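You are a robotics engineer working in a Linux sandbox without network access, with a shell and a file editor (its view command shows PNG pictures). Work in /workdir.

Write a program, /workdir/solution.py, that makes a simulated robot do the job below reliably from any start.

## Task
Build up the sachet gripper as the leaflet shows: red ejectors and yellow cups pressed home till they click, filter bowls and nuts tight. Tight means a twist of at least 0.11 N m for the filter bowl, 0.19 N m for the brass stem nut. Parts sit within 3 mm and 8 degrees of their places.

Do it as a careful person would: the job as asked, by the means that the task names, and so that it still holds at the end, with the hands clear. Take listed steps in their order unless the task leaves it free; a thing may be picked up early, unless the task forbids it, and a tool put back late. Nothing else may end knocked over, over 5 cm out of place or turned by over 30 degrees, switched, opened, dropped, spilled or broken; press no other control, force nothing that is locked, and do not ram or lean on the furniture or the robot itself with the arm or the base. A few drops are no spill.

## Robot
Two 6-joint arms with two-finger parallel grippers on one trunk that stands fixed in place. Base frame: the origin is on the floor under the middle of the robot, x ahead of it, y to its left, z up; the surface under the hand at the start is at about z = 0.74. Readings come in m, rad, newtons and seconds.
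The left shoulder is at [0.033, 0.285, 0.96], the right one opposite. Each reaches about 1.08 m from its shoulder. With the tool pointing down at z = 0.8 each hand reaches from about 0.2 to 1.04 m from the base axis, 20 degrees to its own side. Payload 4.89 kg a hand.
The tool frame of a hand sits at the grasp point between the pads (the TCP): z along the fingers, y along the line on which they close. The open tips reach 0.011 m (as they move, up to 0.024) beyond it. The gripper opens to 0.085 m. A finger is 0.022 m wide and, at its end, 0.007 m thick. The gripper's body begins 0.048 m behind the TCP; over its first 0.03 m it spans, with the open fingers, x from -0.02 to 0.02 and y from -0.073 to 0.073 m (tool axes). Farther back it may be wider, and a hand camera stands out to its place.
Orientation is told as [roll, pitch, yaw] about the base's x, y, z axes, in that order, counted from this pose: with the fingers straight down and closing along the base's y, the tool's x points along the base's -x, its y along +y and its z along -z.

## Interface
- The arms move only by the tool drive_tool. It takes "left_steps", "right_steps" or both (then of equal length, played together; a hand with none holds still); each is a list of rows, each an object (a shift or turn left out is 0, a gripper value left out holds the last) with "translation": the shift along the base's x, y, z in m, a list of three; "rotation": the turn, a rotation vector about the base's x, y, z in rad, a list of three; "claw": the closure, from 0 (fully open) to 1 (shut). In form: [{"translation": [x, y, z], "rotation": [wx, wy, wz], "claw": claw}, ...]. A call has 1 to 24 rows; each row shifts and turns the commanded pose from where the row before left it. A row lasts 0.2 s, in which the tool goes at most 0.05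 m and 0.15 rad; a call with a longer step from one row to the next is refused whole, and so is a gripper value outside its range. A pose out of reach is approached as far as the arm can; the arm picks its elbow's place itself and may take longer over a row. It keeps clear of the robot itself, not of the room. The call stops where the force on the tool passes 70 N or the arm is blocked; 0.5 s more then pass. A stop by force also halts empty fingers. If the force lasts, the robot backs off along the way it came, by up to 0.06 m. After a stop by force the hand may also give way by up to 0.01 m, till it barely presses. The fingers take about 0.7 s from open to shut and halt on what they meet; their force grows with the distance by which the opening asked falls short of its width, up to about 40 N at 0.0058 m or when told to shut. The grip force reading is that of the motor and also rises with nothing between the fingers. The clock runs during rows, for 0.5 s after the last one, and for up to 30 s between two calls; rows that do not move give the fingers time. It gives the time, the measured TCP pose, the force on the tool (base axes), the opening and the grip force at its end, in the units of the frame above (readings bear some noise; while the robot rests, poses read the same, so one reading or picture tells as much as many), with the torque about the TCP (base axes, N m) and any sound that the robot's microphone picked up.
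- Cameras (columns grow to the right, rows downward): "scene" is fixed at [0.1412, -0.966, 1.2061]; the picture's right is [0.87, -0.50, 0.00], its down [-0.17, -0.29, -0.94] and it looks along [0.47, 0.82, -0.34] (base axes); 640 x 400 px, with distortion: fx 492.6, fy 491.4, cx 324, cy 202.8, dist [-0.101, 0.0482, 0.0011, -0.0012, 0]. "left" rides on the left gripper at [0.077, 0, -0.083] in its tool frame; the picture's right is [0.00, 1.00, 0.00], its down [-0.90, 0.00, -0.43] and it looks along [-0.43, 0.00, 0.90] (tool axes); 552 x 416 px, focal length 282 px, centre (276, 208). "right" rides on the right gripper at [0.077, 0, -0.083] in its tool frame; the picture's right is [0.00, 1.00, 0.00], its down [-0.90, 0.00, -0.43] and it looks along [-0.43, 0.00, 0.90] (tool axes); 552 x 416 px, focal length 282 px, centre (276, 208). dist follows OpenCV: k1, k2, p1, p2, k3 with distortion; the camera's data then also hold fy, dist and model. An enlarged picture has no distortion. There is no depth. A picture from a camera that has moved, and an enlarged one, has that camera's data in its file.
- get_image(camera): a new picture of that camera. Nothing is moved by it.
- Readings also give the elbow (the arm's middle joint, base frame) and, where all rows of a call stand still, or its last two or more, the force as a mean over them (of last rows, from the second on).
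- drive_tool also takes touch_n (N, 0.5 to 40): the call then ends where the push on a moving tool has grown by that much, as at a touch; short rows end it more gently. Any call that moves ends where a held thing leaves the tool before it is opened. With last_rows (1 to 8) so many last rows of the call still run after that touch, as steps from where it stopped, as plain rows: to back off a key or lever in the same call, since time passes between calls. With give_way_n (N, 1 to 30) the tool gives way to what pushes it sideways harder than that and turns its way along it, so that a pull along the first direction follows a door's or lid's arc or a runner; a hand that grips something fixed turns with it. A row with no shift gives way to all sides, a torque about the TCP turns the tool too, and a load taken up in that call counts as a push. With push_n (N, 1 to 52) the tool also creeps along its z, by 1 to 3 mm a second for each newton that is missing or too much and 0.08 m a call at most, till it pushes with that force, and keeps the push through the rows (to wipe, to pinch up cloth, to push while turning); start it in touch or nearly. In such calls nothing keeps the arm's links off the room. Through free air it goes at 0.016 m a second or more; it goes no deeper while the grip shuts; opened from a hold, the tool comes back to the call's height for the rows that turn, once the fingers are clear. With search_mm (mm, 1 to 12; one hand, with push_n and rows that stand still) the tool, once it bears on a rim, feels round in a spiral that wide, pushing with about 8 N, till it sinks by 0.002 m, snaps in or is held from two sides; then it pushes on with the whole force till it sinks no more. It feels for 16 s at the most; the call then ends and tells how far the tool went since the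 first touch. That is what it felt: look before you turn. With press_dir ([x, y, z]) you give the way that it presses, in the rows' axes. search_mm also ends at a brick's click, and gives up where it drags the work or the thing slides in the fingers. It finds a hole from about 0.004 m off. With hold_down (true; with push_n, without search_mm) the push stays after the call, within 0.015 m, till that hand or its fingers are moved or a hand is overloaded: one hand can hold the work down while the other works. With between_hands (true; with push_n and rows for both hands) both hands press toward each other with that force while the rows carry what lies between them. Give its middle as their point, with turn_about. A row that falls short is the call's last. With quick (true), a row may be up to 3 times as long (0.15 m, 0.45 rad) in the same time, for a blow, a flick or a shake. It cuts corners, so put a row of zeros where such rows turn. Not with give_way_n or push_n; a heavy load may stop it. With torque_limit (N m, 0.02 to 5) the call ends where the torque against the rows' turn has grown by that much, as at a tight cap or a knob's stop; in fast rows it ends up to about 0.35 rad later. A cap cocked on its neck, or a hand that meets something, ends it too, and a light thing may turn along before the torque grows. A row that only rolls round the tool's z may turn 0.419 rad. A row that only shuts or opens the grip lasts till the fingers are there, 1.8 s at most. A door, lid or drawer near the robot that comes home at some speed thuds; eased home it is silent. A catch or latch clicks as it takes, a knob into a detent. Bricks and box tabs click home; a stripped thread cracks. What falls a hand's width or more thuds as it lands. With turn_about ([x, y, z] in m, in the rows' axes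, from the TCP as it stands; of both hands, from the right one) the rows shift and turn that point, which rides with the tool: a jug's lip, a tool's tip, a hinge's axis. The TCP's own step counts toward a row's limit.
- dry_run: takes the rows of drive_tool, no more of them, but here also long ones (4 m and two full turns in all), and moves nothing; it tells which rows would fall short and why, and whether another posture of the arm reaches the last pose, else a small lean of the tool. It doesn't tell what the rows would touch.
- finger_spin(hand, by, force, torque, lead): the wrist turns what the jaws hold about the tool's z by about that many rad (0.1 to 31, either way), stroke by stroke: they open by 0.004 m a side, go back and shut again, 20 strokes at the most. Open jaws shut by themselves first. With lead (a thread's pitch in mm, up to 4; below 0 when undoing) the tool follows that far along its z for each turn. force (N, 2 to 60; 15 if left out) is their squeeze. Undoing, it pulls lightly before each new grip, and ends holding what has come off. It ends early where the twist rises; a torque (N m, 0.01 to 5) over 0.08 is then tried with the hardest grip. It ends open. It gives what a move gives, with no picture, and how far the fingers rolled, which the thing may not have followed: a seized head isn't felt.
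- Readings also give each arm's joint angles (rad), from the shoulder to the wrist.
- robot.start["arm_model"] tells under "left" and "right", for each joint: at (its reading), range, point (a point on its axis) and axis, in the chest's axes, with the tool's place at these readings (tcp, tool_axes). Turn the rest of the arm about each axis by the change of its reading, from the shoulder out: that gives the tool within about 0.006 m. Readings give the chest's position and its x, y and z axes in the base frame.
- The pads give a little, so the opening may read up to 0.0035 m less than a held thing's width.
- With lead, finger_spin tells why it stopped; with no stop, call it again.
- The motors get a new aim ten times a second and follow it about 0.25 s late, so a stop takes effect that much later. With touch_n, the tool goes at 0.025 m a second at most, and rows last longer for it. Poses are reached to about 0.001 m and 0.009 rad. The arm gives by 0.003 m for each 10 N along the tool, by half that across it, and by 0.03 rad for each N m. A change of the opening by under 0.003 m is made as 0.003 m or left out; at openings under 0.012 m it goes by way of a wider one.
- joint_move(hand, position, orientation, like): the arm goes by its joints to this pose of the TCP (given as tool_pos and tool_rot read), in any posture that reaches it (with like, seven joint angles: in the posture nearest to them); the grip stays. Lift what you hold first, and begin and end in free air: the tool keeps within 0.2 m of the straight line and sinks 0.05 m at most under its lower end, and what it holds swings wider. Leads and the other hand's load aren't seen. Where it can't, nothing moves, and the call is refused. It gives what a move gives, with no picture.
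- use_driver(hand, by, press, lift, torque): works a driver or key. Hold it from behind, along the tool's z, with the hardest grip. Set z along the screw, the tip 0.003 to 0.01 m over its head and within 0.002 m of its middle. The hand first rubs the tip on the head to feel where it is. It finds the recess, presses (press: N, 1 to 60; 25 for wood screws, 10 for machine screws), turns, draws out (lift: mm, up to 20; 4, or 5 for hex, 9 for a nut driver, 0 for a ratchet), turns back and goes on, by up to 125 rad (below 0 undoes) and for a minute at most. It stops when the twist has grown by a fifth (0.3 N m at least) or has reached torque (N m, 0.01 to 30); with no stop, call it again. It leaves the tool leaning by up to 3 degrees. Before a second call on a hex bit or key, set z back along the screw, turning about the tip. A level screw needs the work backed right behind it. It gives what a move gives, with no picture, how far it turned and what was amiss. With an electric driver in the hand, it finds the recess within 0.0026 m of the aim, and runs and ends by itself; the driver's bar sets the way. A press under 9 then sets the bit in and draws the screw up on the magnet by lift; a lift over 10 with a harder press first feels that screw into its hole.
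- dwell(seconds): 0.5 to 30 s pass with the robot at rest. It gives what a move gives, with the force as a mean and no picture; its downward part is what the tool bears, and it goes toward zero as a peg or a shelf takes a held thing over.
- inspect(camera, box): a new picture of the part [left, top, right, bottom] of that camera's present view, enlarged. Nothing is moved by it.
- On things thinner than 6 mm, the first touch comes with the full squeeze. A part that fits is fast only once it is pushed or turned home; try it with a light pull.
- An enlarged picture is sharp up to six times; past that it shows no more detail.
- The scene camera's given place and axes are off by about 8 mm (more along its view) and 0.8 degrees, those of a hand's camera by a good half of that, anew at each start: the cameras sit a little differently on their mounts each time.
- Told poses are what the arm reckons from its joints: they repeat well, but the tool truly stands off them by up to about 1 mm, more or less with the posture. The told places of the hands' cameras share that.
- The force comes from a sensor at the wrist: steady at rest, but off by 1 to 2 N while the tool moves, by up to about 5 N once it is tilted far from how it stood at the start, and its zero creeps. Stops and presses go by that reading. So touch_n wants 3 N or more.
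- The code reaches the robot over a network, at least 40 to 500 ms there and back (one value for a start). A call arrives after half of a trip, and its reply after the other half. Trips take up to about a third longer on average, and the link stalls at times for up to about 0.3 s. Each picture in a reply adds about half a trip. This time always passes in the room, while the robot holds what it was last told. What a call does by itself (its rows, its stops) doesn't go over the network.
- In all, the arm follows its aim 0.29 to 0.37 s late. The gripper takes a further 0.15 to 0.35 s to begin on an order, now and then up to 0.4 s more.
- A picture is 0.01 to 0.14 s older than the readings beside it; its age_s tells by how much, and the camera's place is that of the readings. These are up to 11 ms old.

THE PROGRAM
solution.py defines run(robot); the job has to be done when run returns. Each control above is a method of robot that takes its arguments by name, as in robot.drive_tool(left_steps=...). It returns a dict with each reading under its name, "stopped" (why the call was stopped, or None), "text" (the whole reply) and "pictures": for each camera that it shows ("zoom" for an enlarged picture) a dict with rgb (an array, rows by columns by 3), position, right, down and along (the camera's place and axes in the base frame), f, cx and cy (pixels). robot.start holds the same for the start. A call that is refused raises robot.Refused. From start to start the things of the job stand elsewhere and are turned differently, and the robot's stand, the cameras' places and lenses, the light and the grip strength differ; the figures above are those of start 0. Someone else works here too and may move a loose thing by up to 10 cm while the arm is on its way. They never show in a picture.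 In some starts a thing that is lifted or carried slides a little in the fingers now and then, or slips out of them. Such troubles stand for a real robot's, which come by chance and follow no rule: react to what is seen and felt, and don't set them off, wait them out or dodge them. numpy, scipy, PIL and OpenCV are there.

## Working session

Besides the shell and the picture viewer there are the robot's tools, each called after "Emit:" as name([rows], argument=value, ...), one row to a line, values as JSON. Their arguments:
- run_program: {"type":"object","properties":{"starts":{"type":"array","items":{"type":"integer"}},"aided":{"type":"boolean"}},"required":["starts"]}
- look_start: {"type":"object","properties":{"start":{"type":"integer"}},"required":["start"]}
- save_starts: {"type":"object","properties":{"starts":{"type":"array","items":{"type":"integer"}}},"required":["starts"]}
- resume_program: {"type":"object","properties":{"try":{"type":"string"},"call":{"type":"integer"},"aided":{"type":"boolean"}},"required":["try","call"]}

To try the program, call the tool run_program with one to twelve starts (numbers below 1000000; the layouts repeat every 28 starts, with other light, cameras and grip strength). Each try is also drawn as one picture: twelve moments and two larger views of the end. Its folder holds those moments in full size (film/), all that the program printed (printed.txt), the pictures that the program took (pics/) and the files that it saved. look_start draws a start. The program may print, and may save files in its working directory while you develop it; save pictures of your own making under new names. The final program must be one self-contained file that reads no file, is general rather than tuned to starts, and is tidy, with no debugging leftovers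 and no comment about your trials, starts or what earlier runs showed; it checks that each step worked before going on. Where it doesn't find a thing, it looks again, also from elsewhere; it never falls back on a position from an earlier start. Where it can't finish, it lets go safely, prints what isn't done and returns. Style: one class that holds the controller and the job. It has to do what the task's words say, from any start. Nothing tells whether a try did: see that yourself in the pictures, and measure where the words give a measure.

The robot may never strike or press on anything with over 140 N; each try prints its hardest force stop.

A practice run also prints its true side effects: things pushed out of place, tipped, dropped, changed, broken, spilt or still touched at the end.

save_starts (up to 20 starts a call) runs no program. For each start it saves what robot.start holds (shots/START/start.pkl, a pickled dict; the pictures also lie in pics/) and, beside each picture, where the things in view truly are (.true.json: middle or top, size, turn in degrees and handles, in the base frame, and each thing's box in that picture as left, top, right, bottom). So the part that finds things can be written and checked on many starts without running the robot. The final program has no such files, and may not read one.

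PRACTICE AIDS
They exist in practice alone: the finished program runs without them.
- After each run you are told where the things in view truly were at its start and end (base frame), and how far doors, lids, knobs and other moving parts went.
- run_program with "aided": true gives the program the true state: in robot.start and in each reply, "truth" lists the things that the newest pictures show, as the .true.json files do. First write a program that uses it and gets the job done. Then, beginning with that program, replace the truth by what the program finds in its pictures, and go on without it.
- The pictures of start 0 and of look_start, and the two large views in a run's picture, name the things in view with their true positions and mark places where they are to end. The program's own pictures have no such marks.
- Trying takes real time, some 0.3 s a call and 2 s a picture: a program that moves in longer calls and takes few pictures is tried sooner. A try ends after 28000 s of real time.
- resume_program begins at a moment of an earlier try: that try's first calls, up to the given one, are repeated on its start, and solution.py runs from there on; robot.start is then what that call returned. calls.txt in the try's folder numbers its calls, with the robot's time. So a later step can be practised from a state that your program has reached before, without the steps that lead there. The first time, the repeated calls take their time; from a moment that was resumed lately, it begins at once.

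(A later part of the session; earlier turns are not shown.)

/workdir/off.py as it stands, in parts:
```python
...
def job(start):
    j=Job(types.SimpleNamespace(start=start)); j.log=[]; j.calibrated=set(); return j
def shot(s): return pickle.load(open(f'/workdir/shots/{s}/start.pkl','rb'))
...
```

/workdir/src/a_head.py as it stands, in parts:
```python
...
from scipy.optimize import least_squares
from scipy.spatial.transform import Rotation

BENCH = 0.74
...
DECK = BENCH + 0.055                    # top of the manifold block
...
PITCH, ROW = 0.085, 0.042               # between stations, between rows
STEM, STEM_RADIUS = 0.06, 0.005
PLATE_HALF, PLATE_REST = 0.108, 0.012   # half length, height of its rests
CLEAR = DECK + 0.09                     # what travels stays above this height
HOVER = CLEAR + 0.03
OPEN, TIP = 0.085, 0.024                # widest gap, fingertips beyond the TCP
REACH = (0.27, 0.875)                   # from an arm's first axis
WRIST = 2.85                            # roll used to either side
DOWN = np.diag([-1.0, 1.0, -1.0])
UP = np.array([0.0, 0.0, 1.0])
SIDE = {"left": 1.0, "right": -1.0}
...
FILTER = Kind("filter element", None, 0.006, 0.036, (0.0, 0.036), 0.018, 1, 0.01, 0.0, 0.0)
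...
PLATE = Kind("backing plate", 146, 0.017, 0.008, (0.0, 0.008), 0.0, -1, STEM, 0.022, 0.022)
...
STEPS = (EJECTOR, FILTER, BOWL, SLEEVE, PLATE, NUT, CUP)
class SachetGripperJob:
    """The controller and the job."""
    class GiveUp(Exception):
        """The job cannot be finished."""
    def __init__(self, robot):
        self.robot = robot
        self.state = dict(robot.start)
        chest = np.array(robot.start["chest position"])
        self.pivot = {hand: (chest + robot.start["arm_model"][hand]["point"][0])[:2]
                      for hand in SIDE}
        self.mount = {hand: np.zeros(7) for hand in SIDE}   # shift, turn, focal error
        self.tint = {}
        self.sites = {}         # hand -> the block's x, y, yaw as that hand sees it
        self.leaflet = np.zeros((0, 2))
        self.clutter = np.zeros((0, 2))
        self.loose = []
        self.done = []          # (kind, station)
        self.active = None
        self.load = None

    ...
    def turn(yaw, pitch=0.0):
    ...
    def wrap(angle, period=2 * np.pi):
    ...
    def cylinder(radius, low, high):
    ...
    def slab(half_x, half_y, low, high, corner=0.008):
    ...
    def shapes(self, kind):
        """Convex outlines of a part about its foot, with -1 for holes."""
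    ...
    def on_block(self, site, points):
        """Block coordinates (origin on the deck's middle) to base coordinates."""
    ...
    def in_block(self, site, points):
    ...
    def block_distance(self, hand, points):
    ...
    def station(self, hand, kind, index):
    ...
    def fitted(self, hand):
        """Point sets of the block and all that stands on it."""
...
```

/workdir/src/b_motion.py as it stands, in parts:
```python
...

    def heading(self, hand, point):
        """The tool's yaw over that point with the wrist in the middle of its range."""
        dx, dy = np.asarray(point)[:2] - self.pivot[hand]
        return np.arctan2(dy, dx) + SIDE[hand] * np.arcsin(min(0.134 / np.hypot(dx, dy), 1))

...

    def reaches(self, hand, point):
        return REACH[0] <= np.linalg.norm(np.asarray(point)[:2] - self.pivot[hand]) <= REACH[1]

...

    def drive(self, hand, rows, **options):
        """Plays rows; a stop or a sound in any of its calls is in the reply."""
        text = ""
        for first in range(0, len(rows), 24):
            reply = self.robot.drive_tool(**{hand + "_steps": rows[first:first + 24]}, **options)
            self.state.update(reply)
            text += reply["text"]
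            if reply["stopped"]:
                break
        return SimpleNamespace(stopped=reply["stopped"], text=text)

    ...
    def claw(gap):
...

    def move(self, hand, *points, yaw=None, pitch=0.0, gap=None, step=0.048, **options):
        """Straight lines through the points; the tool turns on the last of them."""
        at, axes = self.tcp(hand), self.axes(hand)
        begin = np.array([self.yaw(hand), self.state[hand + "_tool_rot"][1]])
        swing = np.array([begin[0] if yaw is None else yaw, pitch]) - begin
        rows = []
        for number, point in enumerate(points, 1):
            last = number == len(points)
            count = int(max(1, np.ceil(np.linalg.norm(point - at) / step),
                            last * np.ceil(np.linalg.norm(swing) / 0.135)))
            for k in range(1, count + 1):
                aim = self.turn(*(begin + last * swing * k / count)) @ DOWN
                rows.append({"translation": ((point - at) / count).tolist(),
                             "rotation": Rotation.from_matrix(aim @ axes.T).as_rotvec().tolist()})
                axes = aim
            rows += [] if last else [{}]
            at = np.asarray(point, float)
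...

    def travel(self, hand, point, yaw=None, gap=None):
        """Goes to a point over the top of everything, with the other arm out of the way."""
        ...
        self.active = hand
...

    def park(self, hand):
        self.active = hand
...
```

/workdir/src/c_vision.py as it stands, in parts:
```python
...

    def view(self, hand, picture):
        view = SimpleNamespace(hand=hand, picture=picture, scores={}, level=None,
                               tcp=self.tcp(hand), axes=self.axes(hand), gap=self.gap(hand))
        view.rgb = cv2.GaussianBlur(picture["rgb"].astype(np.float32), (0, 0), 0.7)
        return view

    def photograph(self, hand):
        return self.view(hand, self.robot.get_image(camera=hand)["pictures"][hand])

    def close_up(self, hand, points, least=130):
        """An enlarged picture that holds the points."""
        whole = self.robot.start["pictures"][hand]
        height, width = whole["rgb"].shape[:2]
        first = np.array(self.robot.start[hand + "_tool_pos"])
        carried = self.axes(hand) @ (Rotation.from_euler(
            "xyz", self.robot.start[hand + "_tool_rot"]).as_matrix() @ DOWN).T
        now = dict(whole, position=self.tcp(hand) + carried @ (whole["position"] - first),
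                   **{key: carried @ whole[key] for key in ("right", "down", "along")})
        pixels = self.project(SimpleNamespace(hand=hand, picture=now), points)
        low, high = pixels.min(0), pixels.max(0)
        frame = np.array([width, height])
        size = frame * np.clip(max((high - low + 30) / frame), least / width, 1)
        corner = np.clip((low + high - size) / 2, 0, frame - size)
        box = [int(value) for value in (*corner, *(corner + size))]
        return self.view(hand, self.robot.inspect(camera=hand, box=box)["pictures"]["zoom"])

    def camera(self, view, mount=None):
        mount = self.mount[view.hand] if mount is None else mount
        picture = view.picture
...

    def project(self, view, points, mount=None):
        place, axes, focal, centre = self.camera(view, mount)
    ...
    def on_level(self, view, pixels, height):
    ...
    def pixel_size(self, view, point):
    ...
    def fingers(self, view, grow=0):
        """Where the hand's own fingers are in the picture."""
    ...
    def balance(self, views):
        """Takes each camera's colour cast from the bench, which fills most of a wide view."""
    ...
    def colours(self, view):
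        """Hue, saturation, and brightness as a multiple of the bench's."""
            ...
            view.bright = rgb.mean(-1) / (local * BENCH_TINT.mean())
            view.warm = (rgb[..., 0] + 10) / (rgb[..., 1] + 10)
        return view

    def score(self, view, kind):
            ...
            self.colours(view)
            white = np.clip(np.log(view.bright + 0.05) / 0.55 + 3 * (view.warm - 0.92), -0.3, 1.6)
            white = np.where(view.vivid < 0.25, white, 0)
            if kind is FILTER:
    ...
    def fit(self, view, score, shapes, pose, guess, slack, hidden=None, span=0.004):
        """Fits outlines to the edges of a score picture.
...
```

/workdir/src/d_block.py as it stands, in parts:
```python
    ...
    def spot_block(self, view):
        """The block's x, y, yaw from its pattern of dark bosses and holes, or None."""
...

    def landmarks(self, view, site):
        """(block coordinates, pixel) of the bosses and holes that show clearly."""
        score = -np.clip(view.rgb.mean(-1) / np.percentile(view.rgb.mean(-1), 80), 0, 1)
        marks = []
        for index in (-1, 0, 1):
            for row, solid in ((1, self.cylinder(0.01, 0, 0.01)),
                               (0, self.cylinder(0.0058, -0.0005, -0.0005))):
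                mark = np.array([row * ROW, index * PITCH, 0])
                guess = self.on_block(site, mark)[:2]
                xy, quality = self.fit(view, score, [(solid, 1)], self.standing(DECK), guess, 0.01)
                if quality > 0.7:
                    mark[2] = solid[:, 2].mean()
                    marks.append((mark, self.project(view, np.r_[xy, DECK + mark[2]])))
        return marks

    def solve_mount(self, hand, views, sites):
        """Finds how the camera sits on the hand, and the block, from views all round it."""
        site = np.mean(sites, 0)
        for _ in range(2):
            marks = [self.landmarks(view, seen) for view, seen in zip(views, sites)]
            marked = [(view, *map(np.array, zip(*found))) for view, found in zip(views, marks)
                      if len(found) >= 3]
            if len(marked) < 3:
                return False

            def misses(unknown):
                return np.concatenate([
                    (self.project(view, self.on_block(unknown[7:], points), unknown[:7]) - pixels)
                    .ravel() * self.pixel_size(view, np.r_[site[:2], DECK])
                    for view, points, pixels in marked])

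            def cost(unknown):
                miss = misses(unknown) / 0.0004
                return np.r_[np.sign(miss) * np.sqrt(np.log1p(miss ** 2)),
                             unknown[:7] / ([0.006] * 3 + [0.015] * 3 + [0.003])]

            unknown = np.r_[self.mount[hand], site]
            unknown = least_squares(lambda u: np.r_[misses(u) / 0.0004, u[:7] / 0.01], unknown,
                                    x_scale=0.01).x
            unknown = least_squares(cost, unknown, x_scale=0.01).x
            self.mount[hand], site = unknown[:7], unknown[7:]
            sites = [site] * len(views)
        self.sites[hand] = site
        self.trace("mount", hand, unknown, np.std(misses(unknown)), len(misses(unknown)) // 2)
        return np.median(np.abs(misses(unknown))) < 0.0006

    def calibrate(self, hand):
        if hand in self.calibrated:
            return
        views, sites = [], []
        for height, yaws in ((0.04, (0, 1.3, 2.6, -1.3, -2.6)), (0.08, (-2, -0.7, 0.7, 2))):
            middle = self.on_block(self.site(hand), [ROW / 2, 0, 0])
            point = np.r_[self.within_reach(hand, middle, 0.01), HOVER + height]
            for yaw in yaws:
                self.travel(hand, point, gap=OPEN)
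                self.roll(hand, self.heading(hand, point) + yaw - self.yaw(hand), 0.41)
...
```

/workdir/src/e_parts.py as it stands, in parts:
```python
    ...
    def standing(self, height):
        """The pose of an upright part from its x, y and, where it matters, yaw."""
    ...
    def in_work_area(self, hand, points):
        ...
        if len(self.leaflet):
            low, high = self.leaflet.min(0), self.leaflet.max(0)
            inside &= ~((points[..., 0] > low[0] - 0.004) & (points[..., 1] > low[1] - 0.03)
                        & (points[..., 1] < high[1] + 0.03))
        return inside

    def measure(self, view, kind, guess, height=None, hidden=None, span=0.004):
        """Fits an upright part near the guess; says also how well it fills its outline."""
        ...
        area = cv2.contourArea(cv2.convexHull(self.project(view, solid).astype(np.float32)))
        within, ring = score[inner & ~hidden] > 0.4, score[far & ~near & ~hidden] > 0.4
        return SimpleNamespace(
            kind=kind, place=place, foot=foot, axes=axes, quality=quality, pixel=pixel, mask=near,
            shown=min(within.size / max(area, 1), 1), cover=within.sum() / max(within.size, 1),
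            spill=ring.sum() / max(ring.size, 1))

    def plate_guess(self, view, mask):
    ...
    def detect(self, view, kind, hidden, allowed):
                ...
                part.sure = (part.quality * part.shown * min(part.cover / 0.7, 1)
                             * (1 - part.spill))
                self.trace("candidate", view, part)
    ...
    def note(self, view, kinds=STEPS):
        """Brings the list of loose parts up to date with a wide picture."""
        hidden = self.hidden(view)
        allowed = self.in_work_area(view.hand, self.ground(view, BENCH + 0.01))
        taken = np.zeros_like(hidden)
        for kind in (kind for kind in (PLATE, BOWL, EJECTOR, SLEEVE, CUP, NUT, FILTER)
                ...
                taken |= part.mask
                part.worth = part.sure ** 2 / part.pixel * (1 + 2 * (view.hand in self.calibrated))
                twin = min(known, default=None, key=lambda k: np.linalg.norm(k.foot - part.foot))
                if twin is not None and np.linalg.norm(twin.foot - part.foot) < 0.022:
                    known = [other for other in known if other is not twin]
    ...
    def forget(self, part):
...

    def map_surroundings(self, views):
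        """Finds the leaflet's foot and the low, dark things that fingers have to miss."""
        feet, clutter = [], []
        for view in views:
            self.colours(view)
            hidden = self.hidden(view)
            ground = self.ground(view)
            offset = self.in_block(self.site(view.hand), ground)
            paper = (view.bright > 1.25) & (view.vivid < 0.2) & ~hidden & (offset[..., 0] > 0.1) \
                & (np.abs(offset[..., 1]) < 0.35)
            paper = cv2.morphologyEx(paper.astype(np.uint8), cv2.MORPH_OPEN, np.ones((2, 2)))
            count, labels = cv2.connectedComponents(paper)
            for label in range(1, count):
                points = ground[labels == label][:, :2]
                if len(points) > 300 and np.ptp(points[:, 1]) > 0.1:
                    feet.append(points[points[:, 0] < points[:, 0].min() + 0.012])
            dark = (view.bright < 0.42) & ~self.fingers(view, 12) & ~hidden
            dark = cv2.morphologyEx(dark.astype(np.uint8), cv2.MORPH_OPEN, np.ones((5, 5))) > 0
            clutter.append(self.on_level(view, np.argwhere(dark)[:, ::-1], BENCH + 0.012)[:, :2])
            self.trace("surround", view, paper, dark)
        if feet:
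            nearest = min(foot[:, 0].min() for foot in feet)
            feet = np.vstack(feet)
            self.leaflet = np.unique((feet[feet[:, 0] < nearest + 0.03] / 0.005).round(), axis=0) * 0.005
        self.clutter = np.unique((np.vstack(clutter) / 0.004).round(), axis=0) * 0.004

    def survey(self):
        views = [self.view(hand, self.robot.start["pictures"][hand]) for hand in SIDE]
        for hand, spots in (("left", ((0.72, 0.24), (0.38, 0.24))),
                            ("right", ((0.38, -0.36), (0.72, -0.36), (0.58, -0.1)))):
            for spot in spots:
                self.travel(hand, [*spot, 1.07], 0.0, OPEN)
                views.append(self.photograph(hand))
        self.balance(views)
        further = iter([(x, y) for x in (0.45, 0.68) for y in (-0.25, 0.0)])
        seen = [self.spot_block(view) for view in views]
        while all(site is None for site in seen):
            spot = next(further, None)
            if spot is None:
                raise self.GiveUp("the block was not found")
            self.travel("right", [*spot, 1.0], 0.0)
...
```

```bash
cd /workdir; python3 - <<'E'
import re
def sub(f,a,b):
    s=open(f).read(); assert s.count(a)==1,(f,a,s.count(a)); open(f,'w').write(s.replace(a,b))
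def cut(f,a,b,new):
    s=open(f).read(); i=s.index(a); k=s.index(b,i) if b else len(s); open(f,'w').write(s[:i]+new+s[k:])
A,B,C,D,E=['src/'+n for n in('a_head.py','b_motion.py','c_vision.py','d_block.py','e_parts.py')]
sub(A,'''REACH = (0.27, 0.875)                   # from an arm's first axis
''','''REACH = (0.27, 0.86)                    # easy range from an arm's first axis
LENS = np.array([0.077, 0.0, -0.083])   # the hand camera in the tool frame, and its axes
LENS_AXES = np.array([[0, -0.9028, -0.43], [1, 0, 0], [0, -0.43, 0.9028]])
''')
sub(A,'''        self.pivot = {hand: (chest + robot.start["arm_model"][hand]["point"][0])[:2]
                      for hand in SIDE}
''','''        self.pivot = {hand: chest + robot.start["arm_model"][hand]["point"][0] for hand in SIDE}
''')
sub(A,'''        self.leaflet = np.zeros((0, 2))
''','''        self.leaflet = np.zeros((0, 2))     # points along its foot
''')
cut(B,'    def heading','    def yaw','''    def heading(self, hand, point, pitch=0.0, yaw=0.0):
        """The tool's yaw at that point with the wrist in the middle of its range."""
        dx, dy, _ = point + 0.242 * self.turn(yaw, pitch)[:, 2] - self.pivot[hand]
        return np.arctan2(dy, dx) + SIDE[hand] * np.arcsin(min(0.134 / np.hypot(dx, dy), 1))

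''')
cut(B,'    def reaches','    def drive','''    def reaches(self, hand, point, pitch=0.0, yaw=0.0):
        """Whether the elbow is neither stretched out nor folded up at that pose."""
        back = self.turn(yaw, pitch)[:, 2]
        ahead, aside, _ = self.turn(self.heading(hand, point, pitch, yaw)).T
        link = np.cross(aside, back)
        wrist = point + 0.242 * back - 0.1 * link / np.linalg.norm(link) - self.pivot[hand]
        return wrist @ ahead > 0.13 and np.hypot(wrist @ ahead, wrist[2]) < 0.803

    def within_reach(self, hand, point):
        arm = (point - self.pivot[hand]) * [1, 1, 0]
        length = np.linalg.norm(arm)
        return point + arm * (np.clip(length, *REACH) / length - 1)

''')
cut(B,'    def travel','    def park','''    def travel(self, hand, point, yaw=None, pitch=0.0, gap=None):
        """Goes to a point over the top of everything, with the other arm out of the way."""
        if self.active not in (None, hand):
            self.park(self.active)
        self.active = hand
        point, at = np.asarray(point, float), self.tcp(hand)
        yaw = self.yaw(hand) if yaw is None else yaw
        middle = self.heading(hand, point, pitch, yaw)
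        yaw = np.clip(yaw, middle - WRIST, middle + WRIST)
        level = min(point[2], HOVER + 0.03)
        if at[2] < level - 0.012:
            self.move(hand, np.r_[at[:2], level])
        self.move(hand, point, yaw=yaw, pitch=pitch, gap=gap)
        if np.linalg.norm(self.tcp(hand) - point) > 0.01:
            self.move(hand, point, yaw=yaw, pitch=pitch)
        return np.linalg.norm(self.tcp(hand) - point) < 0.01

''')
sub(B,'yaw=None, pitch=0.0, gap=None, step=0.048','yaw=None, pitch=None, gap=None, step=0.048')
sub(B,'''        swing = np.array([begin[0] if yaw is None else yaw, pitch]) - begin
''','''        self.pitch[hand] = self.pitch[hand] if pitch is None else pitch
        swing = np.array([begin[0] if yaw is None else yaw, self.pitch[hand]]) - begin
''')
sub(A,'        self.tint = {}\n','        self.pitch = {hand: 0.0 for hand in SIDE}\n        self.tint = {}\n')
cut(C,'    def view(','    def project','''    def view(self, hand, picture):
        return SimpleNamespace(
            hand=hand, picture=picture, scores={}, level=None, tcp=self.tcp(hand),
            axes=self.axes(hand), gap=self.gap(hand),
            rgb=cv2.GaussianBlur(picture["rgb"].astype(np.float32), (0, 0), 0.7))

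    def photograph(self, hand):
        return self.view(hand, self.robot.get_image(camera=hand)["pictures"][hand])

    def close_up(self, hand, points, least=150):
        """An enlarged picture that holds the points."""
        whole = self.view(hand, self.robot.start["pictures"][hand])
        pixels = self.project(whole, points)
        low, high = pixels.min(0), pixels.max(0)
        frame = np.array(whole.rgb.shape[1::-1])
        size = frame * np.clip(max((high - low + 30) / frame), least / frame[0], 1)
        corner = np.clip((low + high - size) / 2, 0, frame - size)
        box = [int(value) for value in (*corner, *(corner + size))]
        return self.view(hand, self.robot.inspect(camera=hand, box=box)["pictures"]["zoom"])

    def camera(self, view, mount=None):
        mount = self.mount[view.hand] if mount is None else mount
        axes = view.axes @ LENS_AXES
        return (view.tcp + view.axes @ LENS + axes @ mount[:3],
                axes @ cv2.Rodrigues(mount[3:6])[0], view.picture["f"] * (1 + mount[6]),
                np.array([view.picture["cx"], view.picture["cy"]]) - 0.5)

''')
sub(C,'''            view.warm = (rgb[..., 0] + 10) / (rgb[..., 1] + 10)
''','''            view.warm = (rgb[..., 0] + 10) / (rgb[..., 1] + 10)
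            view.bench = (off < 0.06) & (view.bright < 1.25) | (view.bright < 0.6)
''')
sub(C,'''            white = np.clip(np.log(view.bright + 0.05) / 0.55 + 3 * (view.warm - 0.92), -0.3, 1.6)
''','''            bright = view.bright + 0.05
            if kind is FILTER:
                middle = self.on_level(view, np.array(bright.shape[::-1]) / [2, 3], BENCH + 0.03)
                size = int(0.02 / self.pixel_size(view, middle)) | 1
                bright /= np.clip(cv2.morphologyEx(cv2.blur(bright, (3, 3)), cv2.MORPH_OPEN,
                                                   np.ones((size, size))) + 0.08, 0.75, 1.1)
            white = np.clip(np.log(bright) / 0.55 + 3 * (view.warm - 0.92), -0.3, 1.6)
''')
cut(D,'    def solve_mount',None,'''    def solve_mount(self, hand, views, sites):
        """Finds how the camera sits on the hand, and the block, from views all round it."""
        spread = np.r_[[0.006] * 3, [0.015] * 3, 0.002, [9.0] * 3, [0.0003] * 12]

        def misses(unknown):
            # Light shifts each mark a little, alike in all views: the last 12 unknowns.
            marks = MARKS + np.c_[unknown[10:].reshape(6, 2), np.zeros(6)]
            points = self.on_block(unknown[7:10], marks)
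            return np.concatenate([
                (self.project(view, points[list(found)], unknown[:7]) - list(found.values()))
                .ravel() * self.pixel_size(view, points[2]) for view, found in marked]) / 0.0003

        def cost(unknown, robust):
            miss = misses(unknown)
            return np.r_[np.sign(miss) * np.sqrt(np.log1p(miss ** 2)) if robust else miss,
                         unknown / spread]

        unknown = np.r_[self.mount[hand], np.mean(sites, 0), np.zeros(12)]
        for _ in range(2):
            marked = [(view, self.landmarks(view, site)) for view, site in zip(views, sites)]
            marked = [(view, found) for view, found in marked if len(found) >= 3]
            if len(marked) < 4:
                return False
            for robust in (False, True):
                unknown = least_squares(cost, unknown, x_scale=0.01, args=(robust,)).x
            self.mount[hand], sites = unknown[:7], [unknown[7:10]] * len(views)
        self.sites[hand] = unknown[7:10]
        self.trace("mount", hand, unknown[:10], np.std(misses(unknown)), len(misses(unknown)) // 2)
        return np.median(np.abs(misses(unknown))) < 2

    def calibrate(self, hand, views):
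        """Photographs the block from several heights and sides; views are wide ones to add."""
        seen = [(view, self.spot_block(view)) for view in views if view.hand == hand]
        seen = [(view, site) for view, site in seen if site is not None]
        rounds = (((0.0, 0.07, 0.0), (0.0, 0.0, 1.4), (0.0, 0.02, 2.7), (0.0, 0.0, -1.4),
                   (0.0, 0.02, -2.7), (-0.05, 0.0, 0.0), (0.05, 0.0, 0.0)),
                  ((0.0, 0.06, -2.0), (0.03, 0.04, -0.7), (-0.03, 0.04, 0.7), (0.0, 0.06, 2.0)))
        for poses in rounds:
            for aside, height, roll in poses:
                site = self.site(hand)
                point = self.within_reach(
                    hand, self.on_block(site, [ROW / 2, aside, HOVER - DECK + height]))
                self.travel(hand, point, gap=OPEN)
                self.roll(hand, self.heading(hand, point) + roll - self.yaw(hand), 0.41)
                view = self.close_up(hand, self.on_block(
                    site, self.slab(0.035, 0.1, 0, 0.01) + [ROW / 2, 0, 0]))
                found = self.spot_block(view)
                seen.append((view, site if found is None else found))
            if self.solve_mount(hand, *zip(*seen)):
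                return
        raise self.GiveUp(f"the {hand} camera does not show the block clearly")

''')
cut(D,'    def landmarks','    def solve_mount','''    def landmarks(self, view, site):
        """The pixels of those bosses and holes that show clearly, by their number."""
        score = -np.clip(view.rgb.mean(-1) / np.percentile(view.rgb.mean(-1), 85), 0, 1)
        boss, hole = self.cylinder(0.01, -0.005, 0.005), self.cylinder(0.0058, 0, 0)
        found = {}
        for number, mark in enumerate(self.on_block(site, MARKS)):
            shape = [(boss if MARKS[number, 0] else hole, 1)]
            xy, quality = self.fit(view, score, shape, self.standing(mark[2]), mark[:2], 0.01)
            if quality > 0.7:
                found[number] = self.project(view, np.r_[xy, mark[2]])
        return found

''')
sub(A,'STEM, STEM_RADIUS','MARKS = np.array([(x, k * PITCH, z) for k in (-1, 0, 1)        # bosses and holes\n                  for x, z in ((ROW, 0.005), (0, -0.0005))])\nSTEM, STEM_RADIUS')
sub(E,'''            low, high = self.leaflet.min(0), self.leaflet.max(0)
            inside &= ~((points[..., 0] > low[0] - 0.004) & (points[..., 1] > low[1] - 0.03)
                        & (points[..., 1] < high[1] + 0.03))
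''','''            foot = np.interp(points[..., 1], self.leaflet[:, 1], self.leaflet[:, 0], 9, 9)
            inside &= points[..., 0] < foot
''')
sub(E,'''        within, ring = score[inner & ~hidden] > 0.4, score[far & ~near & ~hidden] > 0.4
''','''        within, ring = score[inner & ~hidden] > 0.35, far & ~near & ~hidden
''')
sub(E,'''            spill=ring.sum() / max(ring.size, 1))
''','''            spill=np.sum(score[ring] > 0.45) / max(ring.sum(), 1),
            free=np.sum(view.bench[ring]) / max(ring.sum(), 1))
''')
sub(E,'''                             * (1 - part.spill))''','''                             * (1 - part.spill) * min(part.free / 0.5, 1))''')
sub(E,'''                if part.quality > 0.5 and part.cover > 0.45 and part.spill < 0.3 \\
                        and part.shown > 0.4:
''','''                if part.sure > 0.3 and part.cover > 0.3 and part.spill < 0.35:
''')
sub(E,'''        allowed = self.in_work_area(view.hand, self.ground(view, BENCH + 0.01))
''','''        allowed = self.in_work_area(view.hand, self.ground(view, BENCH + 0.02))
''')
sub(E," * (1 + 2 * (view.hand in self.calibrated))","")
sub(E,"< 0.022:","< 0.015:")
cut(E,'    def map_surroundings',None,'''    def map_surroundings(self, views):
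        """Finds the leaflet's foot and the low, dark things that fingers have to miss."""
        foot, clutter = {}, []
        for view in views:
            hidden = self.hidden(self.colours(view))
            ground = self.ground(view)
            offset = self.in_block(self.site(view.hand), ground)
            paper = ((view.bright > 1.2) & (view.vivid < 0.2) & ~hidden & (offset[..., 0] > 0.1)
                     & (np.abs(offset[..., 1]) < 0.35))
            count, labels, stats, _ = cv2.connectedComponentsWithStats(paper.astype(np.uint8))
            for label in np.flatnonzero(stats[1:, 4] > 400) + 1:
                x, y, _ = ground[labels == label].T
                for strip in np.unique(np.round(y / 0.01)) if np.ptp(y) > 0.09 else ():
                    nearest = x[np.round(y / 0.01) == strip].min()
                    foot[strip * 0.01] = min(nearest, foot.get(strip * 0.01, 9))
            dark = (view.bright < 0.42) & ~self.fingers(view, 12) & ~hidden
            dark = cv2.morphologyEx(dark.astype(np.uint8), cv2.MORPH_OPEN, np.ones((5, 5))) > 0
            clutter.append(self.on_level(view, np.argwhere(dark)[:, ::-1], BENCH + 0.012)[:, :2])
        self.clutter = np.unique((np.vstack(clutter) / 0.004).round(), axis=0) * 0.004
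        if len(foot) > 8:
            y, x = np.array(sorted(foot.items())).T
            slope, level = max(((s, c) for s in np.arange(-0.3, 0.3, 0.02) for c in x - s * y),
                               key=lambda line: np.sum(np.abs(x - np.polyval(line, y)) < 0.005))
            on = y[np.abs(x - slope * y - level) < 0.008]
            y = np.arange(on.min() - 0.005, on.max() + 0.01, 0.005)
            self.leaflet = np.c_[slope * y + level, y]

    def survey(self):
        views = [self.view(hand, self.robot.start["pictures"][hand]) for hand in SIDE]
        for hand, spots in (("left", ((0.72, 0.24), (0.38, 0.24))),
                            ("right", ((0.38, -0.36), (0.72, -0.36), (0.58, -0.1)))):
            for spot in spots:
                self.travel(hand, [*spot, 1.07], 0.0, gap=OPEN)
                views.append(self.photograph(hand))
        self.balance(views)
        further = iter([(x, y) for x in (0.45, 0.68) for y in (-0.25, 0.0)])
        seen = [self.spot_block(view) for view in views]
        while all(site is None for site in seen):
            spot = next(further, None)
            if spot is None:
                raise self.GiveUp("the block was not found")
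            self.travel("right", [*spot, 1.0], 0.0)
            seen.append(self.spot_block(self.photograph("right")))
        self.sites["right"] = next(site for site in reversed(seen) if site is not None)
        for hand in ("right", "left"):
            self.calibrate(hand, views)
        self.map_surroundings(views)
        for view in views:
            self.note(view)

''')
E
cat > src/f_plan.py <<'E'
    # ------------------------------------------------------------ room to grasp

    @staticmethod
    def shell(solid):
        """Points all over the sides of an upright convex solid."""
        hull = cv2.convexHull(solid[:, :2].astype(np.float32))[:, 0].astype(float)
        hull = np.vstack([hull, hull[:1]])
        run = np.r_[0, np.cumsum(np.linalg.norm(np.diff(hull, axis=0), axis=1))]
        along = np.arange(0, run[-1], 0.003)
        rim = np.c_[np.interp(along, run, hull[:, 0]), np.interp(along, run, hull[:, 1])]
        levels = np.arange(solid[:, 2].max(), solid[:, 2].min() - 0.001, -0.011)
        return np.vstack([np.c_[rim, np.full(len(rim), level)] for level in levels])

    def body(self, kind, foot, axes):
        solid = (self.slab(PLATE_HALF, kind.radius, 0, kind.height) if kind is PLATE
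                 else self.cylinder(kind.radius, 0, kind.height))
        return solid @ axes.T + foot

    def obstacles(self, hand, skip=None):
        solids = self.fitted(hand) + [self.body(part.kind, part.foot, part.axes)
                                      for part in self.loose if part is not skip]
        leaning = [np.c_[self.leaflet + [0.3 * rise, 0], np.full(len(self.leaflet), BENCH + rise)]
                   for rise in np.arange(0, 0.22, 0.01)]
        low = self.clutter
        if skip is not None:    # shadows and bores are dark too, and the plate has its rests
            local = np.abs((low - skip.foot[:2]) @ skip.axes[:2, :2])
            low = low[(local[:, 1] > skip.kind.radius + 0.012 * (skip.kind is PLATE) + 0.004)
                      | (local[:, 0] > (PLATE_HALF if skip.kind is PLATE else skip.kind.radius))]
        return np.vstack([self.shell(solid) for solid in solids] + leaning
                         + [np.c_[low, np.full(len(low), BENCH + 0.014)]])

    def clearance(self, points, tips, axes, gap):
        """The least distance from the points to the hand, as it comes in along its own z."""
        half = gap / 2
        boxes = np.array([  # x from, x to, y to either side, from this far behind the tips on
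            (-0.011, 0.011, half + 0.009, 0.0), (-0.011, 0.011, half + 0.016, 0.015),
            (-0.014, 0.014, half + 0.033, 0.034), (-0.02, 0.02, half + 0.02, 0.038),
            (-0.02, 0.02, 0.073, 0.06), (-0.039, 0.039, 0.045, 0.09), (0.04, 0.105, 0.02, 0.087)])
        x, y, z = ((points - tips) @ axes).T[:, :, None]
        out = np.stack([np.maximum(boxes[:, 0] - x, x - boxes[:, 1]), np.abs(y) - boxes[:, 2],
                        boxes[:, 3] + z + 0.002 * 0])
        apart = np.where((out > 0).any(0), np.linalg.norm(np.maximum(out, 0), axis=0), out.max(0))
        return apart.min(initial=1.0)

    def wound(self, hand, point, pitch, yaw):
        """That yaw as the wrist takes it at the point; None beyond the wrist's range."""
        middle = self.heading(hand, point, pitch, yaw)
        roll = self.wrap(yaw - middle)
        return middle + roll if abs(roll) < WRIST - 0.6 * abs(pitch) ** 2 else None

    def plan_grasp(self, hand, part):
        """The roomiest way for that hand to take a part; the tool leans only where it must."""
        kind = part.kind
        points = self.obstacles(hand, part)
        points = points[np.linalg.norm(points[:, :2] - part.foot[:2], axis=1) < 0.19]
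        if kind is PLATE:
            ways = [(part.place[2] + flip, 0.0, shift) for flip in (0, np.pi)
                    for shift in (0, 0.02, -0.02, 0.035, -0.035)]
        else:
            ways = [(yaw, pitch, 0.0) for pitch in (0.0, -0.2, 0.2, -0.4, 0.4)
                    for yaw in np.arange(36) * np.pi / 18]
        best = None
        for yaw, pitch, shift in ways:
            handicap = (3 + 2 * abs(pitch)) * (pitch != 0) + 30 * abs(shift)
            if best is not None and handicap > best.cost:
                continue
            axes = self.turn(yaw, pitch) @ DOWN
            depth = (kind.height - kind.grip) / 2
            tips = part.foot + (kind.grip + depth) * UP + depth * axes[:, 2] + shift * part.axes[:, 0]
            tips[2] = max(tips[2], BENCH + 0.003 + 0.011 * abs(np.sin(pitch)))
            tcp = tips - TIP * axes[:, 2]
            start = tcp + axes[:, 2] * (CLEAR - tips[2]) / axes[2, 2]
            yaw = self.wound(hand, tcp, pitch, yaw)
            if yaw is None or not all(self.reaches(hand, p, pitch, yaw) for p in (tcp, start)):
                continue
            sight = part.foot + 0.04 * self.turn(yaw) @ [-1, 0, 0]
            handicap += 0.15 * abs(yaw - self.yaw(hand)) + 1.5 * (
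                kind is not PLATE and self.block_distance(hand, sight) < 0.012)
            for play in (0.018, 0.009):
                gap = 2 * kind.radius + play
                room = self.clearance(points, tips, axes, gap)
                cost = (handicap + 0.7 * (play < 0.01) + 150 * max(0.012 - room, 0)
                        + 1500 * max(0.004 - room, 0))
                if best is None or cost < best.cost:
                    best = SimpleNamespace(cost=cost, room=room, yaw=yaw, pitch=pitch, gap=gap,
                                           along=axes[:, 2], offset=tcp - part.foot, start=start)
        return best

    def plan_release(self, hand, foot, yaws):
        """The yaw, of those given, at which the hand has room to let its load go at foot."""
        load, best = self.load, (np.inf, None)
        points = self.obstacles(hand)
        apart = np.linalg.norm(points[:, :2] - foot[:2], axis=1)
        points = points[(apart < 0.19) & (apart > load.kind.radius + 0.002)]
        for yaw in yaws:
            axes = self.turn(yaw, load.pitch) @ DOWN
            tcp = foot - axes @ load.foot
            yaw = self.wound(hand, tcp, load.pitch, yaw)
            if yaw is not None and all(self.reaches(hand, tcp + rise * UP, load.pitch, yaw)
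                                       for rise in (0, CLEAR - foot[2])):
                room = self.clearance(points, tcp + TIP * axes[:, 2], axes,
                                      2 * load.kind.radius + 0.01)
                best = min(best, (0.15 * abs(yaw - self.yaw(hand)) + 1500 * max(0.004 - room, 0)
                                  + 150 * max(0.012 - room, 0), yaw))
        return best

    def serves(self, hand, kind, point):
        return self.reaches(hand, np.r_[point[:2], CLEAR + kind.grip + TIP])

    def choose(self, kind, stations):
        """The next part, hand and station, such that the rest go as directly as they can."""
        parts = sorted((part for part in self.loose if part.kind is kind),
                       key=lambda part: -part.sure)[:len(stations)]
        grasps = {(number, hand): self.plan_grasp(hand, part)
                  for number, part in enumerate(parts) for hand in SIDE}

        def way(number, index):
            return min((grasp.cost + 0.5 * (hand != self.active) + np.linalg.norm(
                parts[number].foot - self.station(hand, kind, index))
                + 4 * (not grasp.pitch and not self.serves(hand, kind, self.station(hand, kind, index))),
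                number, hand, index) if grasp else (1e3, number, hand, index)
                for (key, hand), grasp in grasps.items() if key == number)

        plan = min(([way(*pair) for pair in enumerate(order)]
                    for order in permutations(stations, len(parts))),
                   key=lambda ways: sum(entry[0] for entry in ways))
        _, number, hand, index = min(plan)
        return parts[number], hand, index

    def free_spots(self, hand, kind, index):
        """Empty places on the bench from which some hand can take a part to that station."""
        takers = [other for other in SIDE
                  if self.serves(other, kind, self.station(other, kind, index))]
        points = self.obstacles(hand)[:, :2]
        spots = []
        for x in np.arange(-0.24, 0.17, 0.02):
            for y in np.arange(-0.36, 0.3, 0.02):
                spot = self.on_block(self.site(hand), [x, y, BENCH - DECK])
                if self.block_distance(hand, spot) > 0.05 and any(
                        np.allclose(self.within_reach(other, spot), spot) for other in takers):
                    room = np.linalg.norm(points - spot[:2], axis=1).min()
                    spots.append((np.linalg.norm(spot - self.tcp(hand))
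                                  + 15 * max(0.07 - room, 0), spot))
        return [spot for _, spot in sorted(spots, key=lambda entry: entry[0])]

E
cat > src/g_job.py <<'E'
    # ------------------------------------------------------- taking and carrying

    def carried(self):
        """Foot and axes of the load in the base frame."""
        axes = self.axes(self.load.hand)
        return self.tcp(self.load.hand) + axes @ self.load.foot, axes @ self.load.axes

    def holds(self, hand, kind):
        return abs(self.gap(hand) - 2 * kind.radius) < 0.003

    def look_at(self, hand, part, span=0.004):
        """Measures a part again in a close picture; True if it is there as expected."""
        kind = part.kind
        view = self.close_up(hand, self.body(kind, part.foot, part.axes))
        seen = self.measure(view, kind, part.place, span=span)
        self.trace("look", view, seen, seen.foot - part.foot)
        if seen.quality < 0.5 or seen.cover < 0.3 or np.linalg.norm(seen.foot - part.foot) > 0.005:
            return False
        vars(part).update(vars(seen))
        return True

    def way_out(self, hand, part):
        """The shift that brings a part out from under the block's edge."""
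        rim = self.shell(self.body(part.kind, part.foot, part.axes))
        others = [self.shell(self.body(other.kind, other.foot, other.axes))[:, :2]
                  for other in self.loose if other is not part]
        others = KDTree(np.vstack(others + [np.zeros((1, 2))]))
        for length in np.arange(0, 0.08, 0.005):
            shifts = [length * self.turn(angle)[:, 0] for angle in np.arange(16) * np.pi / 8]
            rooms = [min(self.block_distance(hand, rim + shift).min(),
                         others.query((rim + shift)[:, :2])[0].min() + 0.002 + 0.01 * (length == 0))
                     for shift in shifts]
            if max(rooms) > 0.005:
                return shifts[np.argmax(rooms)]
        return np.zeros(3)

    def pick(self, hand, part):
        """Looks at the part from above, takes it and lifts it clear; False if that failed."""
        kind = part.kind
        grasp = self.plan_grasp(hand, part)
        if grasp is None:
            self.forget(part)
            return False
        over = self.within_reach(hand, np.r_[part.foot[:2], HOVER + 0.01])
        self.travel(hand, over, grasp.yaw, gap=OPEN)
        part.worth = 0.0
        self.note(self.photograph(hand))
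        if part.worth == 0 or not any(other is part for other in self.loose):
            self.forget(part)
            return False
        grasp = self.plan_grasp(hand, part)
        self.trace("grasp", hand, part, grasp)
        if grasp is None:
            return False
        if grasp.pitch or abs(grasp.yaw - self.yaw(hand)) > 0.1 \
                or np.linalg.norm((grasp.start - self.tcp(hand))[:2]) > 0.004:
            self.travel(hand, grasp.start, grasp.yaw, grasp.pitch, grasp.gap)
        back = -grasp.along * (kind.height - kind.grip + 0.012)
        self.move(hand, part.foot + grasp.offset + back, yaw=grasp.yaw, gap=grasp.gap)
        if self.look_at(hand, part):
            yaw = grasp.yaw + (self.wrap(part.place[2] - grasp.yaw, np.pi) if kind is PLATE else 0)
            aim = part.foot + grasp.offset
            if not self.move(hand, aim, yaw=yaw, step=0.01, touch_n=6).stopped:
                self.drive(hand, [self.claw(0)])
                if self.holds(hand, kind):
                    return self.lift(hand, part, grasp)
                self.drive(hand, [self.claw(grasp.gap)])
        self.move(hand, grasp.start)
        return False

    def lift(self, hand, part, grasp):
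        kind, axes = part.kind, self.axes(hand)
        foot = axes.T @ (part.foot - self.tcp(hand)) * [1, 0, 1]
        self.load = SimpleNamespace(hand=hand, kind=kind, pitch=grasp.pitch, foot=foot,
                                    axes=axes.T @ part.axes, source=part.foot, first=None)
        self.load.first = self.in_hand()
        self.forget(part)
        shift = np.zeros(3) if grasp.pitch else self.way_out(hand, part)
        at = self.tcp(hand)
        if shift.any():
            self.move(hand, at + 0.004 * UP, at + 0.004 * UP + shift, step=0.01)
        self.move(hand, at + shift + grasp.along * (CLEAR - part.foot[2]) / grasp.along[2],
                  step=0.03)
        return True

    def in_hand(self):
        """How the load sits between the fingers: shift along x and z, and lean."""
        load = self.load
        view = self.close_up(load.hand, self.body(load.kind, *self.carried()))

        def pose(p):
            lean = self.turn(0, p[2])
            middle = load.foot + load.axes[:, 2] * load.kind.height / 2
            foot = middle + lean @ (load.foot - middle) + [p[0], p[3], p[1]]
            return view.tcp + view.axes @ foot, view.axes @ lean @ load.axes

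        sit, quality = self.fit(view, self.score(view, load.kind), self.shapes(load.kind), pose,
                                np.zeros(4), np.array([0.003, 0.003, 0.1, 0.002]))
        self.trace("in hand", view, load, sit, quality)
        return sit, quality

    def let_go(self):
        hand, kind = self.load.hand, self.load.kind
        self.load = None
        self.drive(hand, [self.claw(2 * kind.radius + 0.01)])

    def withdraw(self, hand):
        along = self.axes(hand)[:, 2] if self.pitch[hand] else -UP
        rise = max(HOVER - self.tcp(hand)[2], 0)
        self.move(hand, self.tcp(hand) + along * rise / along[2])

    def bring(self, foot, yaw=None, **options):
        """Moves the load's foot to that place."""
        load = self.load
        yaw = self.yaw(load.hand) if yaw is None else yaw
        point = foot - self.turn(yaw, load.pitch) @ DOWN @ load.foot
        return self.move(load.hand, point, yaw=yaw, pitch=load.pitch, **options)

    def carry(self, place, yaw):
        load = self.load
        point = np.r_[place[:2], CLEAR] - self.turn(yaw, load.pitch) @ DOWN @ load.foot
        return self.travel(load.hand, point, yaw, load.pitch)

    def set_down(self, index):
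        """Stands the load on a free spot of the bench, to be taken afresh."""
        hand, kind = self.load.hand, self.load.kind
        for spot in self.free_spots(hand, kind, index)[:60]:
            cost, yaw = self.plan_release(hand, spot, np.arange(24) * np.pi / 12)
            if cost < 1.5:
                break
        else:
            raise self.GiveUp("no free place on the bench")
        self.carry(spot, yaw)
        self.bring(spot + 0.012 * UP, yaw, step=0.03)
        self.bring(spot - 0.004 * UP, yaw, step=0.003, touch_n=3.5)
        foot = np.r_[self.carried()[0][:2], BENCH]
        self.let_go()
        self.withdraw(hand)
        self.loose.append(SimpleNamespace(kind=kind, place=foot[:2], foot=foot, axes=np.eye(3),
                                          sure=1.0, worth=0.0))

    # ------------------------------------------------------------------ fitting

    def height(self):
        """The load's foot above the deck."""
        return self.carried()[0][2] - DECK

    def press(self, force, rows, **options):
        return self.drive(self.load.hand, [{}] * rows, push_n=force, **options)

    def enter(self, place, yaw):
        """Lowers the load into or onto its counterpart, feeling for the way where it bears."""
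        kind = self.load.kind
        above = np.r_[place[:2], DECK + kind.entry + 0.005]
        self.bring(above, yaw, step=0.03)
        if np.linalg.norm(self.carried()[0][:2] - place[:2]) > 0.0005:
            self.bring(above, yaw)
        for attempt in range(3):
            aim = np.r_[self.carried()[0][:2] if attempt else place[:2], DECK + kind.rest - 0.004]
            self.bring(aim, yaw, step=0.005, touch_n=4)
            if kind.rest > kind.seat and not kind.lead:
                self.press(12, 6)
            self.trace("enter", kind.name, round(self.height() - kind.rest, 4))
            if self.height() < kind.rest + (0.002 if kind.seat == kind.rest or kind.lead else -0.001):
                return True
            if attempt < 2:
                self.press(9, 3, search_mm=3 + 2 * attempt)
        return False

    def snap_home(self):
        kind = self.load.kind
        for force in (27, 32, 38):
            if "snap" in self.press(force, 8).text:
                self.trace("snap", round(self.height() - kind.seat, 4))
                return True
        return False

    def screw_home(self, place):
        """Runs the load down its thread in long strokes, then tightens it slowly."""
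        hand, kind = self.load.hand, self.load.kind
        width, grip = 2 * kind.radius, self.tcp(hand)[2] - self.carried()[0][2]
        free_run = (kind.rest - kind.seat) / kind.lead * 2 * np.pi
        top = self.heading(hand, place) + WRIST

        def regrip(yaw, turned, squeeze):
            self.roll(hand, yaw - self.yaw(hand), 0.41, [self.claw(width + 0.008)])
            level = DECK + max(kind.rest - kind.lead * turned / (2 * np.pi), kind.seat) + grip
            shift = np.r_[place[:2], level] - self.tcp(hand)
            level_out = Rotation.from_matrix(self.turn(yaw) @ DOWN @ self.axes(hand).T).as_rotvec()
            self.drive(hand, [{"translation": shift.tolist(), "rotation": level_out.tolist()},
                              self.claw(squeeze)])

        turned, seated = 0.0, False
        while not seated and turned < free_run + 4 * np.pi:
            regrip(top, turned + WRIST * (turned > 0), width - 0.0035)
            pushing = {"push_n": 4} if turned == 0 else {}
            seated = self.roll(hand, -2 * WRIST, 0.41, torque_limit=0.08, **pushing).stopped
            turned += top - self.yaw(hand)
            self.trace("stroke", round(turned, 2), round(free_run, 2))
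        if not seated:
            return False
        regrip(min(self.yaw(hand) + 1.5, top), np.inf, 0)
        return bool(self.roll(hand, -1.4, 0.06, torque_limit=kind.torque).stopped)

    def is_fitted(self, hand, kind, index):
        foot = self.station(hand, kind, index)
        guess = np.r_[foot[:2], self.site(hand)[2] + np.pi / 2] if kind is PLATE else foot[:2]
        view = self.close_up(hand, self.body(kind, *self.standing(foot[2])(guess)))
        seen = self.measure(view, kind, guess, foot[2], self.fingers(view))
        self.trace("fitted", view, seen, seen.foot - foot)
        return True

    def fit_part(self, index):
        """Takes the load to its station and makes it fast there."""
        hand, kind = self.load.hand, self.load.kind
        place = self.station(hand, kind, index)
        yaws = np.arange(24) * np.pi / 12
        if kind is PLATE:
            askew = self.wrap(np.arctan2(*self.carried()[1][1::-1, 0]) - self.yaw(hand), np.pi)
            yaws = self.site(hand)[2] + np.array([0.5, -0.5]) * np.pi - 0 * askew
        yaw = self.plan_release(hand, place, yaws)[1]
        if self.load.pitch or yaw is None:
            self.set_down(index)
            return
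        self.carry(place, yaw)
        if not self.holds(hand, kind):
            raise self.GiveUp("lost it")
        self.in_hand()
        if not self.enter(place, yaw):
            raise self.GiveUp("did not enter")
        if kind.lead:
            fast = self.screw_home(place)
        else:
            fast = kind.rest == kind.seat or self.snap_home()
        self.let_go()
        self.withdraw(hand)
        if not fast:
            raise self.GiveUp("not fast")
        if self.is_fitted(hand, kind, index):
            self.done.append((kind, index))

    def search(self, kind):
        """Looks over the bench, from closer by and from other sides, till such a part shows."""
        site = self.site("right")
        for yaw, height in ((0.0, 1.02), (1.57, 0.98), (-1.57, 0.98)):
            for x, y in ((0.1, 0), (0.1, 0.25), (-0.18, 0.25), (-0.18, 0), (-0.18, -0.3), (0.1, -0.3)):
                point = np.r_[site[:2] + [x, y], height]
                hand = "left" if point[1] > 0.03 else "right"
                self.travel(hand, self.within_reach(hand, point), yaw, gap=OPEN)
                self.note(self.photograph(hand))
                if any(part.kind is kind for part in self.loose):
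                    return
        raise self.GiveUp(f"no {kind.name} was found")

    def missing(self, kind):
        return [index for index in ((0,) if kind is PLATE else (-1, 0, 1))
                if (kind, index) not in self.done]

    def run(self):
        try:
            self.survey()
            for kind in STEPS:
                for _ in range(16):
                    if not self.missing(kind):
                        break
                    if not any(part.kind is kind for part in self.loose):
                        self.search(kind)
                    part, hand, index = self.choose(kind, self.missing(kind))
                    if self.pick(hand, part):
                        self.fit_part(index)
                if self.missing(kind):
                    raise self.GiveUp(f"too many failed tries with a {kind.name}")
            self.park(self.active)
        except self.GiveUp as reason:
            print("Stopped:", reason)


def run(robot):
    SachetGripperJob(robot).run()
E
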